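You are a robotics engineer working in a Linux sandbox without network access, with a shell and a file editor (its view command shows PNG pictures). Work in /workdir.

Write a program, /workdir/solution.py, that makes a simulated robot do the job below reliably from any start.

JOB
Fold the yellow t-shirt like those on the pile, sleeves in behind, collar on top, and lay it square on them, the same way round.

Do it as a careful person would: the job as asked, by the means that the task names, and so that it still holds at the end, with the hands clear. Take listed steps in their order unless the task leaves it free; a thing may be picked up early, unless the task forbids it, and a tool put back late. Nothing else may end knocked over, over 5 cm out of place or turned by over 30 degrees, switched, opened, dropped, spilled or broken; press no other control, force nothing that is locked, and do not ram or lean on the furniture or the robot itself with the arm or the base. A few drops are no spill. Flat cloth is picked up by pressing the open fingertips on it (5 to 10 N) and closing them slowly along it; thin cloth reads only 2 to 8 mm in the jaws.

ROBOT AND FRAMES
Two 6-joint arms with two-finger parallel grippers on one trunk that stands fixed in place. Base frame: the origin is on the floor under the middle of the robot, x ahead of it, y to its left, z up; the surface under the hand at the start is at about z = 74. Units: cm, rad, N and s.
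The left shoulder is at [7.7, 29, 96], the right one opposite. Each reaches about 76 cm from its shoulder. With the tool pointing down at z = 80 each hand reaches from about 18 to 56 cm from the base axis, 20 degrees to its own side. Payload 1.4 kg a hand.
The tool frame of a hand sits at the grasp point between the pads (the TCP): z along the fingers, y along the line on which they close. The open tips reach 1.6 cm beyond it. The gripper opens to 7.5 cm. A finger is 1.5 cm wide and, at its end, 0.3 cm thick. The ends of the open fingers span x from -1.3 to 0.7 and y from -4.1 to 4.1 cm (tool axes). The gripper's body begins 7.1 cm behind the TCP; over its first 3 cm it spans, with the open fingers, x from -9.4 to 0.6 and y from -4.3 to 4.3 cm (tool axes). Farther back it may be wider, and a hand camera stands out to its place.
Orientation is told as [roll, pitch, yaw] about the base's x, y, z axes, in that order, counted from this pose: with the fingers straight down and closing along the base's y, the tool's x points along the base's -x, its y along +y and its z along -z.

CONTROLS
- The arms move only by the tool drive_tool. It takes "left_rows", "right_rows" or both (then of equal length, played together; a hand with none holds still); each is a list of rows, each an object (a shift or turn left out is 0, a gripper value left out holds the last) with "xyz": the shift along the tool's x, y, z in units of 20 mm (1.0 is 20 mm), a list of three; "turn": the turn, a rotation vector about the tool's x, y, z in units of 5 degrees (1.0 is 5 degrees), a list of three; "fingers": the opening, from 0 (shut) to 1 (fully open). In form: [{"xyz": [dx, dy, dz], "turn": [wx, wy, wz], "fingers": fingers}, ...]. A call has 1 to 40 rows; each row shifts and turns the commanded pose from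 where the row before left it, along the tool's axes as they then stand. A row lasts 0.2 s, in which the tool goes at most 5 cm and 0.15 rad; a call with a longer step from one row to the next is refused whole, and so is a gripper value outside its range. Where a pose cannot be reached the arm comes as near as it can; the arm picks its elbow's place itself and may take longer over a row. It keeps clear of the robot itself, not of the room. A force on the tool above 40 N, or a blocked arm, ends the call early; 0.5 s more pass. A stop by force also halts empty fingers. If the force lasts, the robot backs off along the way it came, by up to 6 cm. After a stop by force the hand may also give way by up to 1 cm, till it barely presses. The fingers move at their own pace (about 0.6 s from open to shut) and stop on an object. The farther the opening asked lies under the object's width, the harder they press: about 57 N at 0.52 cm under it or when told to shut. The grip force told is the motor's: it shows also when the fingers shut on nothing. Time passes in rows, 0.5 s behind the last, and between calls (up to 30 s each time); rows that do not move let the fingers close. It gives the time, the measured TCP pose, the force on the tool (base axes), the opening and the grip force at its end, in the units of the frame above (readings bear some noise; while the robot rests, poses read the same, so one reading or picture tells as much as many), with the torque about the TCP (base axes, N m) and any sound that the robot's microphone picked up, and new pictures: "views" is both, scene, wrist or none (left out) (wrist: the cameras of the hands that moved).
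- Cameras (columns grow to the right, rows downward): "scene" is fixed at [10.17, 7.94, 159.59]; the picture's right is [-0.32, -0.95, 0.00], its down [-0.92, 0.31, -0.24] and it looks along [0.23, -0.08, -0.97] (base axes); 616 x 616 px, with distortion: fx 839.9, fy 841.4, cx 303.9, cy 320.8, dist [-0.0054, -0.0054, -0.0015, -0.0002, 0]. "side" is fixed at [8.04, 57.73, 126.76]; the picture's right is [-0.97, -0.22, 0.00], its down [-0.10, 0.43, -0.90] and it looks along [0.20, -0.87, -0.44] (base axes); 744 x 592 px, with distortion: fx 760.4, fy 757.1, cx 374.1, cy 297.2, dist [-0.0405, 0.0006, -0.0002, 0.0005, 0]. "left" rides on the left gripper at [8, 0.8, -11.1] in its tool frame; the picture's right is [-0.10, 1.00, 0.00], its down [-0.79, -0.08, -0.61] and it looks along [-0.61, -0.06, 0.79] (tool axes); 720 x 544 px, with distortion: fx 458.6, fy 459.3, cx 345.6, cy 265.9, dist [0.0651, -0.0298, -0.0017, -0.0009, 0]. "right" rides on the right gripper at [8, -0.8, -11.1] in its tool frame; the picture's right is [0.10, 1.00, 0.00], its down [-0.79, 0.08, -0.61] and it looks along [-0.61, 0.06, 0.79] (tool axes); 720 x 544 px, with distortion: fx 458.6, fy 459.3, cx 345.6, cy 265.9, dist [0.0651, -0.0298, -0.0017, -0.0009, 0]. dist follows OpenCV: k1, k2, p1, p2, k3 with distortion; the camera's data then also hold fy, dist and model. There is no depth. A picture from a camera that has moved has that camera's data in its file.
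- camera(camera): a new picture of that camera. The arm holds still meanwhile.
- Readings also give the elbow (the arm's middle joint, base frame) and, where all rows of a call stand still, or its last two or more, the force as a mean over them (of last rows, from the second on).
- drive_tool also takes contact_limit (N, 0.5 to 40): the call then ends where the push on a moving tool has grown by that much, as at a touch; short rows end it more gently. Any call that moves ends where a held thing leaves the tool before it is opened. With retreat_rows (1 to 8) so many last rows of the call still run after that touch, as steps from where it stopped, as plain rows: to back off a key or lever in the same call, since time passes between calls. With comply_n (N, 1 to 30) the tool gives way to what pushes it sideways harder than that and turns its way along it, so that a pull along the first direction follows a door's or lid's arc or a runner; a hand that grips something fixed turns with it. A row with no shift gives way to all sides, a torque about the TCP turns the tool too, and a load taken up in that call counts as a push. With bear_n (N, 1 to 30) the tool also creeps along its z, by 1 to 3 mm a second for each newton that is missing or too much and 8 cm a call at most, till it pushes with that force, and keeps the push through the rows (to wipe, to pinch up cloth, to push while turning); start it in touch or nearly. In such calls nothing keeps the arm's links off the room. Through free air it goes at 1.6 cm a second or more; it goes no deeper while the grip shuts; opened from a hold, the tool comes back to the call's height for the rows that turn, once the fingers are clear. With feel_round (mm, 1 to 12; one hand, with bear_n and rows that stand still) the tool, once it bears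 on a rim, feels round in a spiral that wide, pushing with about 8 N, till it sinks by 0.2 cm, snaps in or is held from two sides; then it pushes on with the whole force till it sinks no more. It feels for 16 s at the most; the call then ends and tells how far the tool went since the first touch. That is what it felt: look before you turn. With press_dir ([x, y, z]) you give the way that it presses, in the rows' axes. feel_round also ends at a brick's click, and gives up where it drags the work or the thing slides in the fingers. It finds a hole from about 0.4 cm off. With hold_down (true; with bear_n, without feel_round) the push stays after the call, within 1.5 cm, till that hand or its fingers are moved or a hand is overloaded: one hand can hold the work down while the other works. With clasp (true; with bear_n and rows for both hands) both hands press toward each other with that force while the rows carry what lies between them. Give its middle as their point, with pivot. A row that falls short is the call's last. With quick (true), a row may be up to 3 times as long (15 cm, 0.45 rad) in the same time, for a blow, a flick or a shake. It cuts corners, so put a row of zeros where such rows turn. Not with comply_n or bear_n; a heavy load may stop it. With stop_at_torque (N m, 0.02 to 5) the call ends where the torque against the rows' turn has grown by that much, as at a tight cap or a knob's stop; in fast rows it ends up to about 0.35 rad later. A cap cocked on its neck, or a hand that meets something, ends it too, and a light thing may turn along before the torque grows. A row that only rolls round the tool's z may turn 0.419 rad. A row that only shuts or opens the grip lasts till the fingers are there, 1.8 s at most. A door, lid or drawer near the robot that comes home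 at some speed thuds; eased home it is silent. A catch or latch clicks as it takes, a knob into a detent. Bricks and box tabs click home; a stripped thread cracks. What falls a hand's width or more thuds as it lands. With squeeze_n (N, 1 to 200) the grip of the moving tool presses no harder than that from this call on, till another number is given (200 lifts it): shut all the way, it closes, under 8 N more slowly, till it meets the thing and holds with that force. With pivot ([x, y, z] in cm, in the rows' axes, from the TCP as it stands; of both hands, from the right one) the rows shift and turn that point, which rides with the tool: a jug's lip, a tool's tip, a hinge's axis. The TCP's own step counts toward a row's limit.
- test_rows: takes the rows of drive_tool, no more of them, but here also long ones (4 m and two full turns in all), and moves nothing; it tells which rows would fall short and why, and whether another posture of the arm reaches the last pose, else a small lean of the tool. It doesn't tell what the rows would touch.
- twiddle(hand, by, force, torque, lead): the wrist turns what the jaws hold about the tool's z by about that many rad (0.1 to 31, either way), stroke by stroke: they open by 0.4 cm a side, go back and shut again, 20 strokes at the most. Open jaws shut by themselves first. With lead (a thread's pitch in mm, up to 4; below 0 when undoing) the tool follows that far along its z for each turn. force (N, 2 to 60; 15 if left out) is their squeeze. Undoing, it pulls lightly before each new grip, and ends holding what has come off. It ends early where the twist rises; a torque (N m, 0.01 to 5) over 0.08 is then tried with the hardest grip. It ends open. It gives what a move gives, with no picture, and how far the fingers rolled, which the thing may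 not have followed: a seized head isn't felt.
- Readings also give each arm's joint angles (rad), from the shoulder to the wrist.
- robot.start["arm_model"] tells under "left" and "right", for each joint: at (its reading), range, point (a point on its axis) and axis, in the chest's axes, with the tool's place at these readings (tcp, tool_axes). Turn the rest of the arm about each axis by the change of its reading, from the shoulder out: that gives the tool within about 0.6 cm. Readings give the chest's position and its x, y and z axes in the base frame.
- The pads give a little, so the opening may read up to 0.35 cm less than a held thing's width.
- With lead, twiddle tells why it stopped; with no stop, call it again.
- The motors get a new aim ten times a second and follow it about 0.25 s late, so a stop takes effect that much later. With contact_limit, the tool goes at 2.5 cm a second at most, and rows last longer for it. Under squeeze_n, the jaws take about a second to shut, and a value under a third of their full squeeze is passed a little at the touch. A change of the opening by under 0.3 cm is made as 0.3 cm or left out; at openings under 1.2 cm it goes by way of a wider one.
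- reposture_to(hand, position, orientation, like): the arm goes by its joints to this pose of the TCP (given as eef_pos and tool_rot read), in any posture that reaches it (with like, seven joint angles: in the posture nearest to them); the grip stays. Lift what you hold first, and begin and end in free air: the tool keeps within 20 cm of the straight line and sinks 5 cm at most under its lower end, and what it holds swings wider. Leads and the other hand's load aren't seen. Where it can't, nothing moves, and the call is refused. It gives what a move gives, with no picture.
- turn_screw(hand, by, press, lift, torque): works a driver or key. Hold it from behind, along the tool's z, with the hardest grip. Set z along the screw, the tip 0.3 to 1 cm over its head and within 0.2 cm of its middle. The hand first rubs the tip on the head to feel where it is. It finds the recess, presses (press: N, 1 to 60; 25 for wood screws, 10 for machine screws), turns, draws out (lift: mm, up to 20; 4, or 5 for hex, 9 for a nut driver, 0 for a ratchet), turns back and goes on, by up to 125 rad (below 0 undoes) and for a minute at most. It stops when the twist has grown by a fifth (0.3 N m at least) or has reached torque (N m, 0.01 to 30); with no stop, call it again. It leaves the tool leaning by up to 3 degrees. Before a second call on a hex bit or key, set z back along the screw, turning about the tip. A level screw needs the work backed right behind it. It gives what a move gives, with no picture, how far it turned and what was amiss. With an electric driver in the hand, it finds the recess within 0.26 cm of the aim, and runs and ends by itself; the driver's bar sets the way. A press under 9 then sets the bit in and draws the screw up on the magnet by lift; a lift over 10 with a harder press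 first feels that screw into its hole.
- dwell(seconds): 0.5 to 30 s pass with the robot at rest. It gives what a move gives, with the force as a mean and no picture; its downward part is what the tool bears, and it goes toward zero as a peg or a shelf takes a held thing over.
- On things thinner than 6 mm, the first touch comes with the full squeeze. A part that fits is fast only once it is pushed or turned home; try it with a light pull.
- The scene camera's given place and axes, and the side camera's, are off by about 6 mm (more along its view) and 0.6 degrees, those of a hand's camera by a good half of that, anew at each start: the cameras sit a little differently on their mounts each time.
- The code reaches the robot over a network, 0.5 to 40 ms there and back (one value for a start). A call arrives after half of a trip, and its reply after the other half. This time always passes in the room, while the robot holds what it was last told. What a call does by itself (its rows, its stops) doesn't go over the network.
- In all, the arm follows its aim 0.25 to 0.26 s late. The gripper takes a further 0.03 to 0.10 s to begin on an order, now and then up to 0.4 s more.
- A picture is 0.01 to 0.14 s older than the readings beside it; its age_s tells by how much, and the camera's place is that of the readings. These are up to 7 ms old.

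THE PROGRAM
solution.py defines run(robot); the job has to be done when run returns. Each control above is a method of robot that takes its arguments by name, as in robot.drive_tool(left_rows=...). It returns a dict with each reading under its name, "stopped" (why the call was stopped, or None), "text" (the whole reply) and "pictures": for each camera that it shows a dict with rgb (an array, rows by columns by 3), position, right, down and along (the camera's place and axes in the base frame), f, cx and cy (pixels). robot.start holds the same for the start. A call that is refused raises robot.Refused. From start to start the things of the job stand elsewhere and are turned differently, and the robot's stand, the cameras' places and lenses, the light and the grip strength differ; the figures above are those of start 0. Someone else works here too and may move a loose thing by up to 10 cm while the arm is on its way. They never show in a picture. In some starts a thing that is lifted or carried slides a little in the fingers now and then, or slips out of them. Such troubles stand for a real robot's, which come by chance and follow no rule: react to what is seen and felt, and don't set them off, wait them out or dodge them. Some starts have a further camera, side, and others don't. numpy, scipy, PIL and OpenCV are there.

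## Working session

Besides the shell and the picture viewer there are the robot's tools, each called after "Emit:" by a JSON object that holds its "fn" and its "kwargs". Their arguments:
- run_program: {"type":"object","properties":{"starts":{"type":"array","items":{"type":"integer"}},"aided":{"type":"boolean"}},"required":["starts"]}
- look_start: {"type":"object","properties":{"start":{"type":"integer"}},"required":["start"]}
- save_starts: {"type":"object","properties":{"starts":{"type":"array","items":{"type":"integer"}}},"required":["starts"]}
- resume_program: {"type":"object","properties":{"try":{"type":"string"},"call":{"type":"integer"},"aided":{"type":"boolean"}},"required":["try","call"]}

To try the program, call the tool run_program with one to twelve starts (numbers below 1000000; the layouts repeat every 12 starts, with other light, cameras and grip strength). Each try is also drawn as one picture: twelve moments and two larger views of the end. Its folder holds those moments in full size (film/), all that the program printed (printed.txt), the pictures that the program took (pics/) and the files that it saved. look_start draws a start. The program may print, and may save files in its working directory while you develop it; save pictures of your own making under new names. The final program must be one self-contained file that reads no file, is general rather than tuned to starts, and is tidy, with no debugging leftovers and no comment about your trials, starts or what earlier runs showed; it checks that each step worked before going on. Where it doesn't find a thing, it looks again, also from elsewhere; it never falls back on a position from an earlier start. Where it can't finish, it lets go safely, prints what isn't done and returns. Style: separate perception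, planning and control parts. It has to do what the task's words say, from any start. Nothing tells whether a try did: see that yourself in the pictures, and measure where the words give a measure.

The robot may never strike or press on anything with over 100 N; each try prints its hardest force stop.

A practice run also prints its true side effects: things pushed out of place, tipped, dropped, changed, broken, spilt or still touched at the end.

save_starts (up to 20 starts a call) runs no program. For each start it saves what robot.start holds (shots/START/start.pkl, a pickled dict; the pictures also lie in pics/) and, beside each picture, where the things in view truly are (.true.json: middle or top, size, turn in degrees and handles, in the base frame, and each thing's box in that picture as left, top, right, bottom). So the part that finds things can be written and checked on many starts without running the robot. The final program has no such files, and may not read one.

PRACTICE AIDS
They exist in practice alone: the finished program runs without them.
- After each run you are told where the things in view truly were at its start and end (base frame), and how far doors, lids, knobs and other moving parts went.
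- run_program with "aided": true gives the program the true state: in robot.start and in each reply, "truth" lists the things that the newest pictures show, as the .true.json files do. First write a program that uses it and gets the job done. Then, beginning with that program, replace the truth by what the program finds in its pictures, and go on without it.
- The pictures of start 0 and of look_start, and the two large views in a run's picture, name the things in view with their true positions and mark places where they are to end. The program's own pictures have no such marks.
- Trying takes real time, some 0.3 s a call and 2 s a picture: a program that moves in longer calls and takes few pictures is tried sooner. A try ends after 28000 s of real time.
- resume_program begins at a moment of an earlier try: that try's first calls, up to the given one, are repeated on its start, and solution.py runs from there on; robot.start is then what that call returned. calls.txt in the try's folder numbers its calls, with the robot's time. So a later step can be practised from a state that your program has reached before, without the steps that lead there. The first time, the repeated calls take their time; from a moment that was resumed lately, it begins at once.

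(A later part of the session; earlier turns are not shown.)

```bash
cd /workdir && cat src/a_geometry.py src/b_cameras.py
```

```text
import math
import re
from collections import Counter
from contextlib import suppress
from dataclasses import dataclass, replace
from itertools import takewhile

import cv2
import numpy as np
from scipy import ndimage, optimize
from scipy.spatial import cKDTree
from scipy.spatial.distance import cdist
from scipy.spatial.transform import Rotation

cv2.setNumThreads(1)

# ======================================================================================
# Geometry (base frame, cm and rad)
# ======================================================================================

HANDS = ("left", "right")
OTHER = {"left": "right", "right": "left"}
SIDE = {"left": 1.0, "right": -1.0}
UP = np.array([0.0, 0.0, 1.0])
FINGERS_DOWN = np.diag([-1.0, 1.0, -1.0])
JAW = 7.5          # widest opening
TABLE_Z = 74.0
TRAVEL = 13.0      # at this height the fingertips pass over all that lies on the table
NEAREST = 23.5     # low hands have to stay this far ahead of the robot


class Trouble(Exception):
    """A step did not work; the caller looks again and tries anew."""


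class NoWay(Trouble):
    """A move cannot be made safely; nothing has moved."""


class Missed(Trouble):
    """A pinch took no hold; the shirt lies as it lay."""


def unit(v):
    v = np.asarray(v, float)
    return v / np.maximum(np.linalg.norm(v, axis=-1, keepdims=True), 1e-9)


def length(v):
    return np.linalg.norm(v, axis=-1)


def wrap(angle):
    return (angle + np.pi) % (2 * np.pi) - np.pi


def heading(v):
    v = np.asarray(v)
    return np.arctan2(v[..., 1], v[..., 0])


def direction(angle):
    return np.stack([np.cos(angle), np.sin(angle)], -1)


def left_of(v):
    v = np.asarray(v)
    return np.stack([-v[..., 1], v[..., 0]], -1)


def above(xy, height):
    """Points at a height over the table."""
    xy = np.asarray(xy, float)[..., :2]
    return np.concatenate([xy, np.broadcast_to(TABLE_Z + np.asarray(height), xy.shape[:-1])[..., None]], -1)


def box_distance(beyond):
    """The distance from a box, of points that lie so far beyond its faces along each axis."""
    return length(np.maximum(beyond, 0)) + np.minimum(beyond.max(-1), 0)


def rotation(vector):
    vector = np.asarray(vector, float)
    return Rotation.from_rotvec(vector.reshape(-1, 3)).as_matrix().reshape(vector.shape + (3,))


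def rotation_vector(matrix):
    return Rotation.from_matrix(matrix).as_rotvec()


def tool_axes(yaw, lean):
    """Fingers down, turned by yaw, then leaned so that they point toward the level vector lean."""
    yaw, lean = np.asarray(yaw, float), np.asarray(lean, float)
    tilt = np.stack([lean[..., 1], -lean[..., 0], np.zeros(lean.shape[:-1])], -1)
    return rotation(tilt) @ rotation(yaw[..., None] * UP) @ FINGERS_DOWN


def fingertip(axes):
    """From the TCP to the tip: the part of the fingers' ends that first touches the table, a corner where they lean."""
    return 1.6 * axes[..., 2] - (0.3 + 0.8 * np.clip(2.5 * axes[..., 2:, 0], -1, 1)) * axes[..., 0]


def yaw_and_lean(axes):
    """The inverse of tool_axes."""
    fingers = axes[:, 2]
    lean = unit(fingers[:2]) * math.acos(np.clip(-fingers[2], -1, 1))
    upright = rotation([-lean[1], lean[0], 0.0]) @ axes
    return math.atan2(-upright[1, 0], -upright[0, 0]), lean


@dataclass
class Frame:
    """An origin and a heading on the table (or stacks of them): points lie so far ahead, so far to the left."""
    origin: np.ndarray
    turn: float

    @property
    def axis(self):
        return direction(self.turn)

    def to_table(self, points):
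        points = np.asarray(points, float)
        return self.origin + points[..., :1] * self.axis + points[..., 1:2] * left_of(self.axis)

    def to_local(self, points):
        return (np.asarray(points)[..., :2] - self.origin) @ np.array([self.axis, left_of(self.axis)]).T

    def toward(self, other, part):
        return Frame(self.origin + part * (other.origin - self.origin), self.turn + part * wrap(other.turn - self.turn))


class ArmModel:
    """Closed-form kinematics of one arm, and its shape as a set of balls. All methods take stacks of poses."""

    HINGES = 2, 1, 1, 1, 0, 2        # each joint turns about this axis of its link
    # link (1 upper arm, 2 forearm, 3 wrist, 6 tool), centre in that link's axes, radius
    BALLS = np.array([
        [1, 0.0, 0.0, 17.0, 4.0], [2, 0.0, 0.0, 0.0, 5.1], [2, -4.0, 0.2, 8.1, 4.2], [2, 0.2, 0.8, 15.6, 3.8],
        [3, 3.5, 0.0, -1.0, 3.5], [3, -10.5, 0.0, 8.4, 2.8], [3, -10.5, 0.2, 13.5, 2.0], [3, -11.0, -1.0, 2.5, 2.2],
        [3, -5.0, 0.0, 7.5, 2.0], [3, 0.2, 0.9, 7.5, 1.5],
        [6, -3.5, 0.0, -11.5, 3.5], [6, -1.5, 3.0, -8.6, 2.0], [6, -1.5, -3.0, -8.6, 2.0],
        [6, -8.5, 4.0, -7.8, 2.0], [6, -8.5, -3.5, -7.8, 2.0], [6, 8.2, 0.0, -13.0, 1.7], [6, 3.0, 0.0, -14.0, 1.5],
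        [6, -3.0, 3.5, -3.8, 1.8], [6, -3.0, -3.5, -3.8, 1.8], [6, 0.0, 3.0, 0.0, 1.2], [6, 0.0, -3.0, 0.0, 1.2]])
    RADII = BALLS[:, 4]
    BODY = slice(1, 17)      # from the elbow on, without the fingers
    HAND = slice(4, None)
    FINGERS = slice(17, None)

    def __init__(self, start, hand):
        model = start["arm_model"][hand]
        chest = np.array(start["chest position"])
        point, axis, at = np.array(model["point"]) + chest, np.array(model["axis"]), model["at"]
        forearm = point[4] - point[3]
        wrist = point[5] + axis[5] * ((point[6] - point[5]) @ axis[5])
        crank = at[1] + at[3] - math.atan2(length(forearm[:2]), forearm[2])
        limits = np.delete(np.array(model["range"]), 2, 0).T - [0, 0, crank, -crank, np.pi / 2, 0]
        self.range = np.sort(limits * [-SIDE[hand], 1, 1, 1, -SIDE[hand], -SIDE[hand]], 0)
        self.base = np.r_[point[0, :2], point[1, 2]]
        self.links = np.zeros((6, 3))        # from each joint to the next, and on to the TCP
        self.links[0, 0] = length(point[1, :2] - point[0, :2])
        self.links[1:4, 2] = length(point[3] - point[1]), length(forearm), length(wrist - point[4])
        self.links[5] = np.array(model["tool_axes"]) @ (np.array(model["tcp"]) + chest - wrist)
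        self.errors = np.zeros(6)            # true joint angles less those read
        self.offset = np.zeros(3)            # true place less that which these angles give

    def bearing(self, point):
        return heading(np.asarray(point)[..., :2] - self.base[:2])

    def distance(self, point):
        return length(np.asarray(point)[..., :2] - self.base[:2])

    def solve(self, tip, axes):
        """Joint angles for fingertips at tip, and the reach to spare in cm."""
        upper, fore, neck = self.links[1:4, 2]
        fingers = axes[..., 2]
        wrist = tip - fingertip(axes) - axes @ self.links[5]
        bearing = self.bearing(wrist)
        out = np.stack([np.cos(bearing), np.sin(bearing), 0 * bearing], -1)
        pitch = np.arctan2((fingers * out).sum(-1), fingers[..., 2]) % (2 * np.pi)
        radius = self.distance(wrist) - self.links[0, 0] - neck * np.sin(pitch)
        rise = wrist[..., 2] - self.base[2] - neck * np.cos(pitch)
        span = np.hypot(radius, rise)
        bend = np.arccos(np.clip((span ** 2 - upper ** 2 - fore ** 2) / (2 * upper * fore), -1, 1))
        shoulder = np.arctan2(radius, rise) - np.arctan2(fore * np.sin(bend), upper + fore * np.cos(bend))
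        hinge = np.cos(pitch)[..., None] * out - np.sin(pitch)[..., None] * UP
        roll = np.arctan2((axes[..., 0] * np.cross(fingers, hinge)).sum(-1), (axes[..., 0] * hinge).sum(-1))
        swing = np.arcsin(np.clip((fingers * np.cross(out, UP)).sum(-1), -1, 1))
        return np.stack([bearing, shoulder, bend, pitch - shoulder - bend, swing, roll], -1), upper + fore - span

    def spare_at(self, bend):
        """The reach to spare with the elbow bent so."""
        upper, fore = self.links[1:3, 2]
        return upper + fore - np.sqrt(upper ** 2 + fore ** 2 + 2 * upper * fore * np.cos(np.maximum(bend, 0)))

    def drawn_in(self, tip, axes):
        """The nearest tip at which the elbow stays bent: a straight one can snap through."""
        return tip - np.r_[direction(self.bearing(tip)), 0] * np.clip(1.4 - self.solve(tip, axes)[1], 0, 2.5)

    def frames(self, joints):
        """Origin and axes of each link, and last of the tool."""
        origin, axes, frames = self.base, np.broadcast_to(np.eye(3), joints.shape[:-1] + (3, 3)), []
        for hinge, link, angle in zip(self.HINGES, self.links, np.moveaxis(joints, -1, 0)):
            i, j, sin, cos = (hinge + 1) % 3, (hinge + 2) % 3, np.sin(angle)[..., None], np.cos(angle)[..., None]
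            axes = axes.copy()
            axes[..., i], axes[..., j] = cos * axes[..., i] + sin * axes[..., j], cos * axes[..., j] - sin * axes[..., i]
            frames.append((origin, axes))
            origin = origin + axes @ link
        return frames + [(origin, axes)]

    def balls(self, joints):
        return np.concatenate([origin[..., None, :] + self.BALLS[self.BALLS[:, 0] == i, 1:4] @ np.swapaxes(axes, -1, -2)
                               for i, (origin, axes) in enumerate(self.frames(joints))], -2)

    def joint_room(self, joints):
        return np.minimum(joints - self.range[0], self.range[1] - joints).min(-1)

    def twists(self, tip, axes):
        """For each joint, the tool's turn and the tip's shift as that joint turns by one rad (one pose)."""
        frames = self.frames(self.solve(tip, axes)[0])
        return np.array([np.r_[link[:, hinge], np.cross(link[:, hinge], tip - origin)]
                         for hinge, (origin, link) in zip(self.HINGES, frames)])


class Grid:
    """Square cells on the table; the first index runs along x, the second along y."""

    def __init__(self, low, high, step):
        self.low, self.step = np.asarray(low, float)[:2], step
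        self.shape = tuple(np.round((np.asarray(high)[:2] - self.low) / step).astype(int))

    @classmethod
    def around(cls, centre, radius, step):
        return cls(np.asarray(centre)[:2] - radius, np.asarray(centre)[:2] + radius, step)

    def points(self):
        return self.place(np.moveaxis(np.indices(self.shape), 0, -1))

    def place(self, cells):
        return self.low + self.step * np.asarray(cells)

    def cells(self, points):
        return (np.asarray(points)[..., :2] - self.low) / self.step

    def read(self, layer, points):
        cells = np.clip(np.round(self.cells(points)).astype(int), 0, np.array(self.shape) - 1)
        return layer[cells[..., 0], cells[..., 1]]

    def sample(self, layer, points):
        """Like read, but between the cells too."""
        cells = self.cells(points)
        values = ndimage.map_coordinates(layer, cells.reshape(-1, 2).T, order=1, mode="nearest", output=float)
        return values.reshape(cells.shape[:-1])

    def fill(self, polygon):
        corners = np.round(self.cells(polygon)[:, ::-1] * 16).astype(np.int32)
        return cv2.fillPoly(np.zeros(self.shape, np.uint8), [corners], 1, shift=4) > 0

    def hull(self, points):
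        return self.fill(cv2.convexHull(points.astype(np.float32))[:, 0])

    def outline(self, mask):
        """The outer edge of the mask's largest part, counter-clockwise."""
        contours = cv2.findContours(mask.astype(np.uint8), cv2.RETR_EXTERNAL, cv2.CHAIN_APPROX_NONE)[0]
        return self.place(max(contours, key=cv2.contourArea)[:, 0, ::-1])

    def depth(self, mask):
        """Distance from the mask's edge: positive inside, negative outside."""
        inside, outside = (cv2.distanceTransform(part.astype(np.uint8), cv2.DIST_L2, 5) for part in (mask, ~mask))
        return (np.clip(inside - 0.5, 0, 1e4) - np.clip(outside - 0.5, 0, 1e4)) * self.step

    def grow(self, mask, by):
        return self.depth(mask) > -by

    def area(self, mask):
        return mask.sum() * self.step ** 2


def largest_part(mask):
    labels, count = ndimage.label(mask)
    return labels == 1 + np.bincount(labels.ravel())[1:].argmax() if count else mask


# ======================================================================================
# Perception: cameras and their calibration
# ======================================================================================

NOTHING, UNKNOWN, TABLE, YELLOW, RED, BLUE = range(6)


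def colour_classes(rgb):
    """Sorts pixels by two log ratios: one that a colour cast leaves alone, one taken against the table's."""
    red, green, blue = cv2.split(np.log(cv2.GaussianBlur(rgb.astype(np.float32), (0, 0), 1.0) + 4))
    greenish, warmth = green - red + 0.8 * (green - blue), red - blue
    table = (greenish > 0.2) & (warmth < 0.35)
    warmth -= np.median(warmth[table]) if table.mean() > 0.02 else -0.1
    classes = np.full(greenish.shape, UNKNOWN, np.uint8)
    classes[greenish > 0.17] = TABLE
    classes[(greenish > 0.12) & (warmth > 0.55)] = YELLOW
    classes[greenish < -0.3] = RED
    classes[(greenish < 0.17) & (warmth < -0.2)] = BLUE
    return classes


class View:
    """A picture and its camera; hand_pose is the pose as read of the hand that bears the camera."""

    def __init__(self, name, picture, hand_pose=None):
        self.name, self.hand_pose = name, hand_pose
        self.rgb = np.asarray(picture["rgb"])
        self.focus = np.array([picture["f"], picture.get("fy", picture["f"])])
        self.centre = np.array([picture["cx"], picture["cy"]])
        self.distortion = np.array(picture.get("dist", np.zeros(5)), float)
        self.given = np.array(picture["position"], float), np.array([picture[key] for key in ("right", "down", "along")])
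        self.position, self.axes = self.given
        self.classes = colour_classes(self.rgb)

    def correct(self, twist):
        self.position, self.axes = self.given[0] + twist[3:], self.given[1] @ rotation(twist[:3]).T

    def project(self, points):
        local = (points - self.position) @ self.axes.T
        x, y = np.moveaxis(local[..., :2] / np.maximum(local[..., 2:], 1e-3), -1, 0)
        k1, k2, p1, p2, k3 = self.distortion
        r2 = np.minimum(x * x + y * y, 1.5)
        gain = 1 + r2 * (k1 + r2 * (k2 + r2 * k3))
        bent = np.stack([x * gain + 2 * p1 * x * y + p2 * (r2 + 2 * x * x),
                         y * gain + 2 * p2 * x * y + p1 * (r2 + 2 * y * y)], -1)
        return np.where((r2 < 1.5)[..., None], bent * self.focus + self.centre, -1e3)

    def from_above(self, grid, height):
        """Colour classes and log brightness as they lie on a level plane at that height."""
        pixels = self.project(above(grid.points(), height)).astype(np.float32)
        shrink = grid.step * self.focus[0] * abs(self.axes[2, 2]) / (self.position[2] - TABLE_Z - height)
        shade = cv2.GaussianBlur(self.rgb.mean(-1, dtype=np.float32), (0, 0), max(0.6, 0.5 * shrink))
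        return (cv2.remap(self.classes, pixels, None, cv2.INTER_NEAREST, borderValue=NOTHING),
                cv2.remap(np.log(shade + 10), pixels, None, cv2.INTER_LINEAR, borderMode=cv2.BORDER_REPLICATE))


def fine_pattern(shade, cells):
    """Creases, seams and weave, without the light's slow changes."""
    return np.tanh(8 * (shade - cv2.GaussianBlur(shade, (0, 0), cells)))


class Calibration:
    """Finds the joints' offsets and the cameras' true places from features that several views share."""

    # An arm's errors: six joint offsets, a shift of the whole arm, and its camera's turn and shift.
    HAND_SPREAD = np.array([0.008, 0.006, 0.012, 0.05, 0.025, 0.045] + [0.25] * 3 + [0.006] * 3 + [0.22] * 3)
    FIXED_SPREAD = np.array([0.007] * 3 + [0.4] * 3)
    PLAY = np.array([0.001, 0.001, 0.001, 0.003, 0.003, 0.004])     # of each joint, anew in each view

    def __init__(self, arms):
        self.arms = arms
        self.errors = {"left": np.zeros(15), "right": np.zeros(15), "scene": np.zeros(6)}
        # In the middle of its range an arm's fingertips are about right, whatever its joints' offsets.
        self.middle = {hand: arm.twists(np.array([40.0, 24 * SIDE[hand], 90.0]), FINGERS_DOWN) * [0, 0, 0, 1, 1, 1]
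                       for hand, arm in arms.items()}

    def adopt(self, errors):
        self.errors = errors
        for hand, arm in self.arms.items():
            arm.errors = errors[hand][:6]
            arm.offset = errors[hand][6:9] - arm.errors @ self.middle[hand][:, 3:]

    def twists(self, hand, tip, axes):
        return np.vstack([self.arms[hand].twists(tip, axes) - self.middle[hand], np.eye(6)[3:]])

    def error_at(self, hand, tip, axes):
        twist = self.errors[hand][:9] @ self.twists(hand, tip, axes)
        return twist[3:], rotation(twist[:3])

    def true_pose(self, hand, tip, axes):
        """The pose that a hand has where it reads so."""
        shift, turn = self.error_at(hand, tip, axes)
        return tip + shift, turn @ axes

    def read_pose(self, hand, tip, axes):
        """What a hand reads where it has that pose."""
        read = tip, axes
        for _ in range(3):
            shift, turn = self.error_at(hand, *read)
            read = tip - shift, turn.T @ axes
        return read

    def effects(self, view):
        """The camera's turn and shift for each error."""
        if view.hand_pose is None:
            return np.eye(6)
        tip, axes = view.hand_pose
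        joints = self.twists(view.name, tip, axes)
        joints[:, 3:] += np.cross(joints[:, :3], view.given[0] - tip)
        return np.vstack([joints, np.kron(np.eye(2), axes.T)])

    def apply(self, view):
        view.correct(self.errors[view.name] @ self.effects(view))
        return view

    @staticmethod
    def features(view, centre):
        grid, height = Grid.around(centre, 16, 0.07), 2.0
        classes, shade = view.from_above(grid, height)
        picture = (127 + 127 * fine_pattern(shade, 12)).astype(np.uint8)
        usable = grid.grow(classes == YELLOW, 0.4) & ~grid.grow(grid.grow(classes <= UNKNOWN, -0.2), 0.5)
        found, looks = cv2.SIFT_create(700, contrastThreshold=0.02).detectAndCompute(picture, usable.astype(np.uint8))
        if len(found) < 20:
            return None
        rays = unit(above(grid.place([point.pt[::-1] for point in found]), height) - view.position)
        return rays @ view.axes.T, looks, np.radians([point.angle for point in found])

    @staticmethod
    def shared(first, second):
        """Rays (in each camera's axes) to the features that two views have in common."""
        pairs = cv2.BFMatcher().knnMatch(first[1], second[1], k=2)
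        pairs = np.array([(best.queryIdx, best.trainIdx) for best, other in pairs
                          if best.distance < 0.8 * other.distance], int).reshape(-1, 2)
        pairs = pairs[np.abs(wrap(first[2][pairs[:, 0]] - second[2][pairs[:, 1]])) < 0.5]
        if len(pairs) < 12:
            return None
        rays = first[0][pairs[:, 0]], second[0][pairs[:, 1]]
        fits = cv2.findEssentialMat(*(ray[:, :2] / ray[:, 2:] for ray in rays), np.eye(3), cv2.RANSAC, 0.999, 0.0025)[1]
        if fits is None or fits.sum() < 12:
            return None
        keep = np.flatnonzero(fits)
        keep = keep[::math.ceil(len(keep) / 40)]
        return rays[0][keep], rays[1][keep]

    def fit(self, views, centre):
        """Adjusts to views of the shirt lying about centre; returns the names of the views that took part."""
        features = [self.features(view, centre) for view in views]
        links = [(i, j, self.shared(features[i], features[j])) for i in range(len(views)) for j in range(i)
                 if features[i] and features[j]]
        links = [link for link in links if link[2]]
        if not links:
            return []
        owners = [np.concatenate([np.full(len(link[2][0]), link[k]) for link in links]) for k in (0, 1)]
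        rays = [np.concatenate([link[2][k] @ views[link[k]].given[1] for link in links]) for k in (0, 1)]
        first = {"left": 0, "right": 15, "scene": 30}
        spread = np.r_[self.HAND_SPREAD, self.HAND_SPREAD, self.FIXED_SPREAD, np.tile(self.PLAY, len(views))]
        effects = np.zeros((len(views), len(spread), 6))
        for i, view in enumerate(views):
            own = self.effects(view)
            effects[i, first[view.name]:first[view.name] + len(own)] = own
            if view.hand_pose is not None:
                effects[i, 36 + 6 * i:42 + 6 * i] = own[:6] + self.middle[view.name]
        places = np.array([view.given[0] for view in views])

        def misfit(scaled, width):
            twists = (scaled * spread) @ effects
            turns, moved = rotation(twists[:, :3]), places + twists[:, 3:]
            a, b = (np.einsum("nij,nj->ni", turns[owners[k]], rays[k]) for k in (0, 1))
            base = moved[owners[1]] - moved[owners[0]]
            normals = np.cross(base, a), np.cross(base, b)
            miss = 500 * (normals[0] * b).sum(-1) / np.hypot(length(normals[0]), length(normals[1]))
            return np.r_[np.sign(miss) * width * np.sqrt(np.log1p((miss / width) ** 2)), scaled]

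        scaled = np.zeros(len(spread))
        for width in (20.0, 3.0, 0.8):
            scaled = optimize.least_squares(misfit, scaled, args=(width,), max_nfev=8).x
        self.adopt({name: (scaled * spread)[first[name]:first[name] + len(self.errors[name])] for name in first})
        for view, twist in zip(views, (scaled * spread) @ effects):
            view.correct(twist)
        return [views[i].name for i in np.unique(owners)]
```

```bash
cd /workdir && cat src/c1_scene.py src/c2_shirt.py src/c3_pile.py
```

```text
# ======================================================================================
# Perception: the table and what lies on it
# ======================================================================================

class Room:
    """Where the table is bare, and how high the arms have to keep over each place."""

    GRID = Grid((-10, -90), (110, 90), 1.0)
    THINGS, WALL = 9.0, 70.0

    def __init__(self):
        self.seen = np.zeros((2,) + self.GRID.shape, bool)      # as bare table, as shirt
        self.pile = None
        self.margin = self.heights = None

    def add(self, view):
        classes = view.from_above(self.GRID, 0.0)[0]
        steep = unit(view.position - above(self.GRID.points(), 0.0))[..., 2] > 0.4
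        self.seen |= [ndimage.binary_opening(classes == kind) & steep for kind in (TABLE, YELLOW)]

    def update(self):
        points = self.GRID.points()
        free = largest_part(self.seen.any(0))
        table = self.GRID.hull(points[free & self.seen[0]])
        free = ndimage.binary_closing(free, iterations=2) & table
        home = length(np.abs(points) - [6, 30]) < 32
        things = self.GRID.grow(table, -2.0) & ~free
        heights = np.where(self.GRID.hull(points[table | home]), self.THINGS * things, self.WALL)
        if self.pile is not None:
            heights[self.GRID.fill(self.pile.corners(2.5))] = self.pile.height + 1.0
            free &= ~self.GRID.fill(self.pile.corners(1.0))
        self.heights = TABLE_Z + ndimage.maximum_filter(heights, 5)
        self.margin = self.GRID.depth(free)

    def height(self, points):
        return self.GRID.read(self.heights, points)

    def clearance(self, points):
        """How far inside the bare table points lie."""
        return self.GRID.read(self.margin, points)

    def off_pile(self, points):
        """The distance of points from the pile; negative within it."""
        if self.pile is None:
            return np.full(points.shape[:-1], np.inf)
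        beside = np.abs(self.pile.to_local(points)) - self.pile.size / 2
        return box_distance(np.concatenate([beside, points[..., 2:] - TABLE_Z - self.pile.height - 1.0], -1))


class TopView:
    """A shirt as seen from straight above, pieced together from views."""

    def __init__(self, grid, height, colour=YELLOW):
        self.grid, self.height, self.colour = grid, height, colour
        self.classes = np.zeros(grid.shape, np.uint8)
        self.pattern = np.zeros(grid.shape, np.float32)
        self.colours = np.zeros(grid.shape + (3,), np.uint8)  # DEV

    def add(self, view):
        """Fills in what is not yet known."""
        classes, shade = view.from_above(self.grid, self.height)
        hidden = self.grid.grow(self.grid.grow(classes <= UNKNOWN, -0.45), 0.9)
        cloth = (classes == self.colour).astype(np.float32)
        cells = 0.8 / self.grid.step
        level = cv2.GaussianBlur(shade * cloth, (0, 0), cells) / (cv2.GaussianBlur(cloth, (0, 0), cells) + 1e-4)
        new = ~self.known & ~hidden
        self.classes[new] = classes[new]
        self.pattern[new] = (np.tanh(8 * (shade - level)) * cloth)[new]
        self.colours[new] = cv2.remap(view.rgb, view.project(above(self.grid.points(), self.height)).astype(np.float32), None, cv2.INTER_LINEAR)[new]  # DEV
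        return self

    @property
    def known(self):
        return self.classes != NOTHING

    def shirt_mask(self):
        """The shirt with its print."""
        cloth, blue = largest_part(ndimage.binary_opening(self.classes == self.colour, iterations=2)), self.classes == BLUE
        if cloth.any():
            printed = ndimage.binary_propagation(self.grid.grow(cloth, 0.3) & blue, mask=blue)
            cloth |= printed & self.grid.hull(self.grid.outline(cloth))
        return ndimage.binary_fill_holes(self.grid.grow(self.grid.grow(cloth, 0.3), -0.3) | cloth)

    def blind_spots(self):
        """Places where the shirt runs on out of sight, the widest gap first."""
        cloth = self.shirt_mask()
        labels, count = ndimage.label(self.grid.grow(cloth, 0.8) & ~cloth & ~self.known)
        parts = sorted((np.argwhere(labels == label + 1) for label in range(count)), key=len, reverse=True)
        return [self.grid.place(part[length(part - part.mean(0)).argmin()])
                for part in parts if len(part) * self.grid.step ** 2 > 1.0]

    def finish(self):
        """Measures the shirt, once all views are in."""
        self.cloth = self.shirt_mask()
        if self.grid.area(self.cloth) < 60:
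            raise Trouble("the shirt is not in sight")
        self.area, self.depth = self.grid.area(self.cloth), self.grid.depth(self.cloth)
        self.outline = self.grid.outline(self.cloth)
        self.edge = resample(self.outline, 130)
        self.points = self.grid.place(np.argwhere(self.cloth))
        self.centre = self.points.mean(0)
        printed = np.argwhere((self.depth > 0.4) & (self.classes == BLUE))
        self.print_at = self.grid.place(printed.mean(0)) if len(printed) * self.grid.step ** 2 > 3 else None
        return self

    def marks(self):
        """Layers by which views are matched: the cloth's edge and the pattern on it."""
        cloth, known = (self.classes == self.colour).astype(np.float32), self.known.astype(np.float32)
        cells = 0.8 / self.grid.step
        edge = cloth - cv2.GaussianBlur(cloth, (0, 0), cells) / (cv2.GaussianBlur(known, (0, 0), cells) + 1e-4)
        return np.dstack([edge * known, 0.3 * self.pattern])

    def offset(self, view, centre, radius, reach):
        """The shift that lays the view on this one about centre, and how well they then agree (0 to 1)."""
        step = self.grid.step
        rim, half = int(reach / step), int(radius / step)
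        first = np.round(self.grid.cells(centre)).astype(int) - half
        other = TopView(Grid(self.grid.place(first), self.grid.place(first + 2 * half), step), self.height, self.colour).add(view)
        pad = half + rim
        window = tuple(slice(low + pad - rim, low + pad + 2 * half + rim) for low in first)
        layers = np.pad(np.dstack([self.marks(), self.known]), ((pad, pad), (pad, pad), (0, 0)))[window]
        marks, known, other_marks = layers[..., :2], layers[..., 2], other.marks()

        def slide(wide, narrow):
            return cv2.matchTemplate(np.ascontiguousarray(wide, np.float32), narrow.astype(np.float32), cv2.TM_CCORR)

        energy = slide((marks ** 2).sum(-1), other.known) + slide(known, (other_marks ** 2).sum(-1))
        agreement = 2 * slide(marks, other_marks) / (energy + 0.3 / step ** 2)
        shifts = (np.moveaxis(np.indices(agreement.shape), 0, -1) - rim) * step
        best = np.unravel_index((agreement - 0.1 * (length(shifts) / reach) ** 2).argmax(), agreement.shape)
        return shifts[best], float(agreement[best])


# ======================================================================================
# Perception: how the shirt lies
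# ======================================================================================

def resample(polygon, count):
    closed = np.vstack([polygon, polygon[:1]])
    along = np.r_[0, np.cumsum(length(np.diff(closed, axis=0)))]
    steps = np.linspace(0, along[-1], count, endpoint=False)
    return np.stack([np.interp(steps, along, coordinate) for coordinate in closed.T], -1)


class Shirt:
    """The flat t-shirt, from its middle: so far toward the collar, so far to the side."""

    HEM, ARMPIT, CUFF, SHOULDER, COLLAR = np.array([(-19, 14.1), (2, 14.1), (7.5, 22.4), (14.4, 12.9), (18.7, 5.1)])
    HALF = np.array([HEM, ARMPIT, (0.6, 17.5), CUFF, SHOULDER, (17.6, 6.0), COLLAR, (17.7, 2.0)])
    OUTLINE = np.vstack([HALF, HALF[::-1] * [1, -1]])
    CHEST = np.array([8.0, 0.0])       # where the print is
    NECK = np.array([17.7, 0.0])
    GRID = Grid.around((0, 0), 65, 0.25)
    DEPTH = GRID.depth(GRID.fill(OUTLINE))
    EDGE = resample(OUTLINE, 110)

    @staticmethod
    def near_sleeve(points):
        return (points[:, 0] > -5) & (np.abs(points[:, 1]) > 10)


@dataclass
class Layout(Frame):
    """The shirt's pose on the table, and its folds in their order.

    A fold is a line in the shirt's frame: the heading of its normal, and its distance from the shirt's middle."""
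    folds: np.ndarray
    misfit: float = 0.0
    face: int = 1            # of the part before the folds: 1 up, -1 down

    @staticmethod
    def beyond(fold, points):
        return points @ direction(fold[0]) - fold[1]

    def place(self, points):
        """Where points of the shirt lie on the table."""
        for fold in self.folds:
            points = points - 2 * np.maximum(self.beyond(fold, points), 0)[..., None] * direction(fold[0])
        return self.to_table(points)

    def depth(self, points):
        """How far inside the folded shirt's outline points on the table lie."""
        def inside(local, folds):
            if not len(folds):
                return Shirt.GRID.sample(Shirt.DEPTH, local)
            beyond = self.beyond(folds[-1], local)
            mirrored = local - 2 * beyond[..., None] * direction(folds[-1][0])
            return np.minimum(np.maximum(inside(local, folds[:-1]), inside(mirrored, folds[:-1])), -beyond)
        return inside(self.to_local(points), self.folds)

    def exposed(self, point):
        """Whether that point of the shirt is clear of the parts that a fold brings over or under it."""
        depths = [Shirt.GRID.sample(Shirt.DEPTH, point - 2 * self.beyond(fold, point) * direction(fold[0]))
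                  for fold in self.folds if abs(self.beyond(fold, point)) > 4]
        return all(depth < -1 for depth in depths)

    def fitted(self, top, sleeves=True):
        """The nearest layout that matches the outline in a top view; the sleeves may be left out of account."""
        def layout(values):
            return Layout(values[:2], values[2], values[3:].reshape(-1, 2))

        def misses(values):
            trial = layout(values)
            return np.r_[trial.depth(seen), np.minimum(top.grid.sample(top.depth, trial.place(own)), 0)]

        seen, own = top.edge, Shirt.EDGE
        if not sleeves:
            seen, own = seen[~Shirt.near_sleeve(self.to_local(seen))], own[~Shirt.near_sleeve(own)]
        first = np.r_[self.origin, self.turn, np.ravel(self.folds)]
        scale = np.r_[1, 1, 0.05, np.tile([0.05, 1], len(self.folds))]
        result = optimize.least_squares(misses, first, x_scale=scale, loss="soft_l1", f_scale=0.7, max_nfev=25)
        found = layout(result.x)
        found.misfit = math.sqrt(2 * result.cost / len(seen))
        turned_over = sum(self.beyond(fold, Shirt.CHEST) > 0 for fold in found.folds)
        found.face = (1 if top.print_at is not None else -1) * (-1) ** turned_over
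        return found


@dataclass
class Yoke(Frame):
    """The pose of the shirt's upper part, where collar and shoulders lie open and form a piece of the outline."""
    misfit: float = 0.0
    face: int = 1            # 1 up, -1 down

    BAND = Grid((13.0, -11.25), (21.0, 12.0), 0.75).points().reshape(-1, 2)
    BAND = BAND[np.abs(Shirt.GRID.sample(Shirt.DEPTH, BAND)) < 1.2]
    DEPTH = Shirt.GRID.sample(Shirt.DEPTH, BAND)
    WEIGHT = np.where(np.abs(BAND[:, 1]) < 8, 1.0, 0.5)

    def place(self, points):
        return self.to_table(points)

    def exposed(self, point):
        return True

    @classmethod
    def misses(cls, top, frame):
        seen = np.clip(top.grid.sample(top.depth, frame.to_table(cls.BAND)), -2.5, 2.5)
        return (seen - cls.DEPTH) * cls.WEIGHT

    @classmethod
    def near(cls, top, neck, turn):
        """The best fit near that place and heading of the neck."""
        def frame(values):
            return Frame(values[:2] - Shirt.NECK[0] * direction(values[2]), values[2])

        fit = optimize.least_squares(lambda values: cls.misses(top, frame(values)), np.r_[neck, turn],
                                     x_scale=(1, 1, 0.1), loss="soft_l1", f_scale=0.3, max_nfev=20)
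        yoke = cls(frame(fit.x).origin, fit.x[2], math.sqrt(2 * fit.cost / len(cls.BAND)), -1)
        if top.print_at is not None:
            yoke.face = 1
            yoke.misfit += 0.12 * max(0.0, length(yoke.to_table(Shirt.CHEST) - top.print_at) - 2.0)
        return yoke

    @classmethod
    def best(cls, top):
        necks = resample(top.outline, 220)
        turns = heading(np.roll(necks, -11, 0) - np.roll(necks, 11, 0)) - np.pi / 2
        origins = necks - Shirt.NECK[0] * direction(turns)
        rough = np.abs(cls.misses(top, Frame(origins[:, None], turns[:, None]))).mean(-1)
        if top.print_at is not None:
            rough += 0.15 * np.maximum(length(origins + Shirt.CHEST[0] * direction(turns) - top.print_at) - 2, 0)
        return min((cls.near(top, necks[pick], turns[pick]) for pick in rough.argsort()[:8]), key=lambda yoke: yoke.misfit)


class Recogniser:
    """Explains the shirt's outline as that of a shirt that lies flat or is folded over once."""

    PATCH = Grid((-33, -33), (33, 33), 1.0)
    TURNS = np.radians(np.arange(0, 360, 10))

    def __init__(self):
        self.folds = [np.zeros((0, 2))] + [np.array([[angle, offset]]) for offset in (1.5, 5, 8.5, 12, 15.5)
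                                           for angle in np.radians(np.arange(0, 360, 15))]
        points, self.centres, shapes = self.PATCH.points().reshape(-1, 2), [], []
        for folds in self.folds:
            layout = Layout(np.zeros(2), 0.0, folds)
            self.centres.append(points[layout.depth(points) > 0].mean(0))
            shapes.append(layout.depth(points + self.centres[-1]) > 0)
        self.shapes = np.array(shapes, np.float32)

    def recognise(self, top):
        """The shirt's layout and its yoke; None for what cannot be made out. A small bundle has to fit the better."""
        layout, yoke = self.layout(top) if top.area > 670 else None, Yoke.best(top)
        log("  SEEN", layout and (show(layout), layout.face), show(yoke), round(yoke.misfit, 2), yoke.face)  # DEV
        if layout and layout.misfit > (1.15 if top.area > 900 else 0.75):
            layout = None
        agreed = layout and length(layout.place(Shirt.NECK) - yoke.place(Shirt.NECK)) < 2.5
        limit = (0.4 if top.area > 520 else 0.23) if yoke.face > 0 else 0.33 if agreed else 0.2
        return layout, yoke if yoke.misfit < limit else None

    def layout(self, top):
        points = self.PATCH.points().reshape(-1, 2)
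        frames = [np.array([direction(turn), left_of(direction(turn))]) for turn in self.TURNS]
        seen = np.array([top.grid.read(top.cloth, top.centre + points @ frame) for frame in frames], np.float32)
        common = seen @ self.shapes.T
        overlap = common / (seen.sum(1)[:, None] + self.shapes.sum(1) - common)
        picks = [np.unravel_index(index, overlap.shape) for index in (-overlap).argsort(None)[:14]]
        picks.append((overlap[:, 0].argmax(), 0))
        layouts = [Layout(top.centre - self.centres[j] @ frames[i], self.TURNS[i], self.folds[j]).fitted(top)
                   for i, j in picks]
        return min(layouts, key=lambda layout: layout.misfit + 0.1 * len(layout.folds) + self.stray_print(layout, top))

    @staticmethod
    def stray_print(layout, top):
        """A penalty where the print shows far from the chest."""
        if top.print_at is None:
            return 0.0
        return 0.1 * max(0.0, length(layout.place(Shirt.CHEST) - top.print_at) - 5)


# ======================================================================================
# Perception: folded shirts
# ======================================================================================

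@dataclass
class Packet(Frame):
    """The rectangle round a folded shirt, headed from its middle to its collar; height is that of its outline."""
    size: np.ndarray
    height: float
    filled: float = 1.0      # the share of the rectangle that the cloth covers
    stray: float = 0.0       # how far cloth sticks out of it

    @classmethod
    def around(cls, top, turn):
        """The tightest rectangle round the cloth, headed about that way."""
        def box(angle):
            frame = Frame(top.centre, angle)
            edge = frame.to_local(top.edge)
            low, high = np.percentile(edge, [3, 97], axis=0)
            return cls(frame.to_table((low + high) / 2), angle, high - low, top.height,
                       top.area / np.prod(high - low), np.maximum(edge - high, low - edge).max())
        return max(map(box, turn + np.radians(np.arange(-45, 45))), key=lambda packet: packet.filled)

    def corners(self, margin=0.0):
        return self.to_table((self.size / 2 + margin) * np.array([(1, 1), (1, -1), (-1, -1), (-1, 1)]))


@dataclass
class Hem(Frame):
    """The end of the strip that is left when the sides are folded in: its middle, headed outward, and its width."""
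    width: float

    def seen_in(self, view):
        """Corrects this guess by those of the edges that the view shows against bare table."""
        grid = Grid.around(self.origin, 18, 0.15)
        classes = view.from_above(grid, 0.6)[0]

        def edge(frame, starts, toward, guess):
            steps = guess + np.arange(-6, 7, 0.15)
            lines = grid.read(classes, frame.to_table(np.array(starts)[:, None] + np.outer(steps, toward)))
            ends = (lines[:, :-5] == YELLOW) & (lines[:, 1:-4] != YELLOW) & (lines[:, 5:] == TABLE)
            found = [steps[1:-4][end][-1] for end in ends if end.any()]
            return np.median(found) if len(found) > 1 else guess

        end = edge(self, [(0, aside) for aside in range(-5, 6)], (1, 0), 0.0)
        left, right = (edge(self, [(end - back, 0) for back in range(3, 8)], (0, side), self.width / 2) for side in (1, -1))
        return Hem(self.to_table((end, (left - right) / 2)), self.turn, left + right)


def find_patch(views, colour, height, allowed):
    """Roughly where most views show that colour, among the allowed cells of the room; None where they do not."""
    grid, votes = Room.GRID, 0
    for view in views:
        steep = unit(view.position - above(grid.points(), height))[..., 2] > 0.4
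        votes = votes + (ndimage.binary_opening(view.from_above(grid, height)[0] == colour) & steep & allowed)
    patch = largest_part(votes > 0.25 * votes.max())
    return grid.place(np.argwhere(patch).mean(0)) if grid.area(patch) > 30 else None


def top_of_stack(views, colour, near):
    """The top view of a folded shirt at an unknown height: that at which views from several sides agree."""
    coarse = Grid.around(near, 22, 0.3)

    def discord(height):
        classes = np.array([view.from_above(coarse, height)[0] for view in views])
        cloth, bare = (classes == colour).any(0), ((classes != colour) & (classes > UNKNOWN)).any(0)
        return (cloth & bare).sum() / (cloth.sum() + 1)

    heights = np.arange(1.0, 14.0, 0.5)
    top = TopView(Grid.around(near, 24, 0.15), heights[np.argmin([discord(height) for height in heights])], colour)
    for view in views:
        top.add(view)
    return top.finish()


def collar_evidence(top, packet):
    """How much darker than the rest the seams make the place where that packet would have its collar."""
    local = packet.to_local(top.points)
    inner = top.grid.read(top.depth, top.points) > 1.0
    neck = length(local - [packet.size[0] / 2 - 1, 0]) < 5.5
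    seams = np.minimum(top.grid.read(top.pattern, top.points), 0) ** 2
    return seams[inner & neck].mean() / (seams[inner & ~neck].mean() + 1e-6)


def pile_in(top):
    """The pile's top shirt, headed to its collar."""
    square = Packet.around(top, 0.0)
    return max((Packet.around(top, square.turn + quarter * np.pi / 2) for quarter in range(4)),
               key=lambda packet: collar_evidence(top, packet))
```

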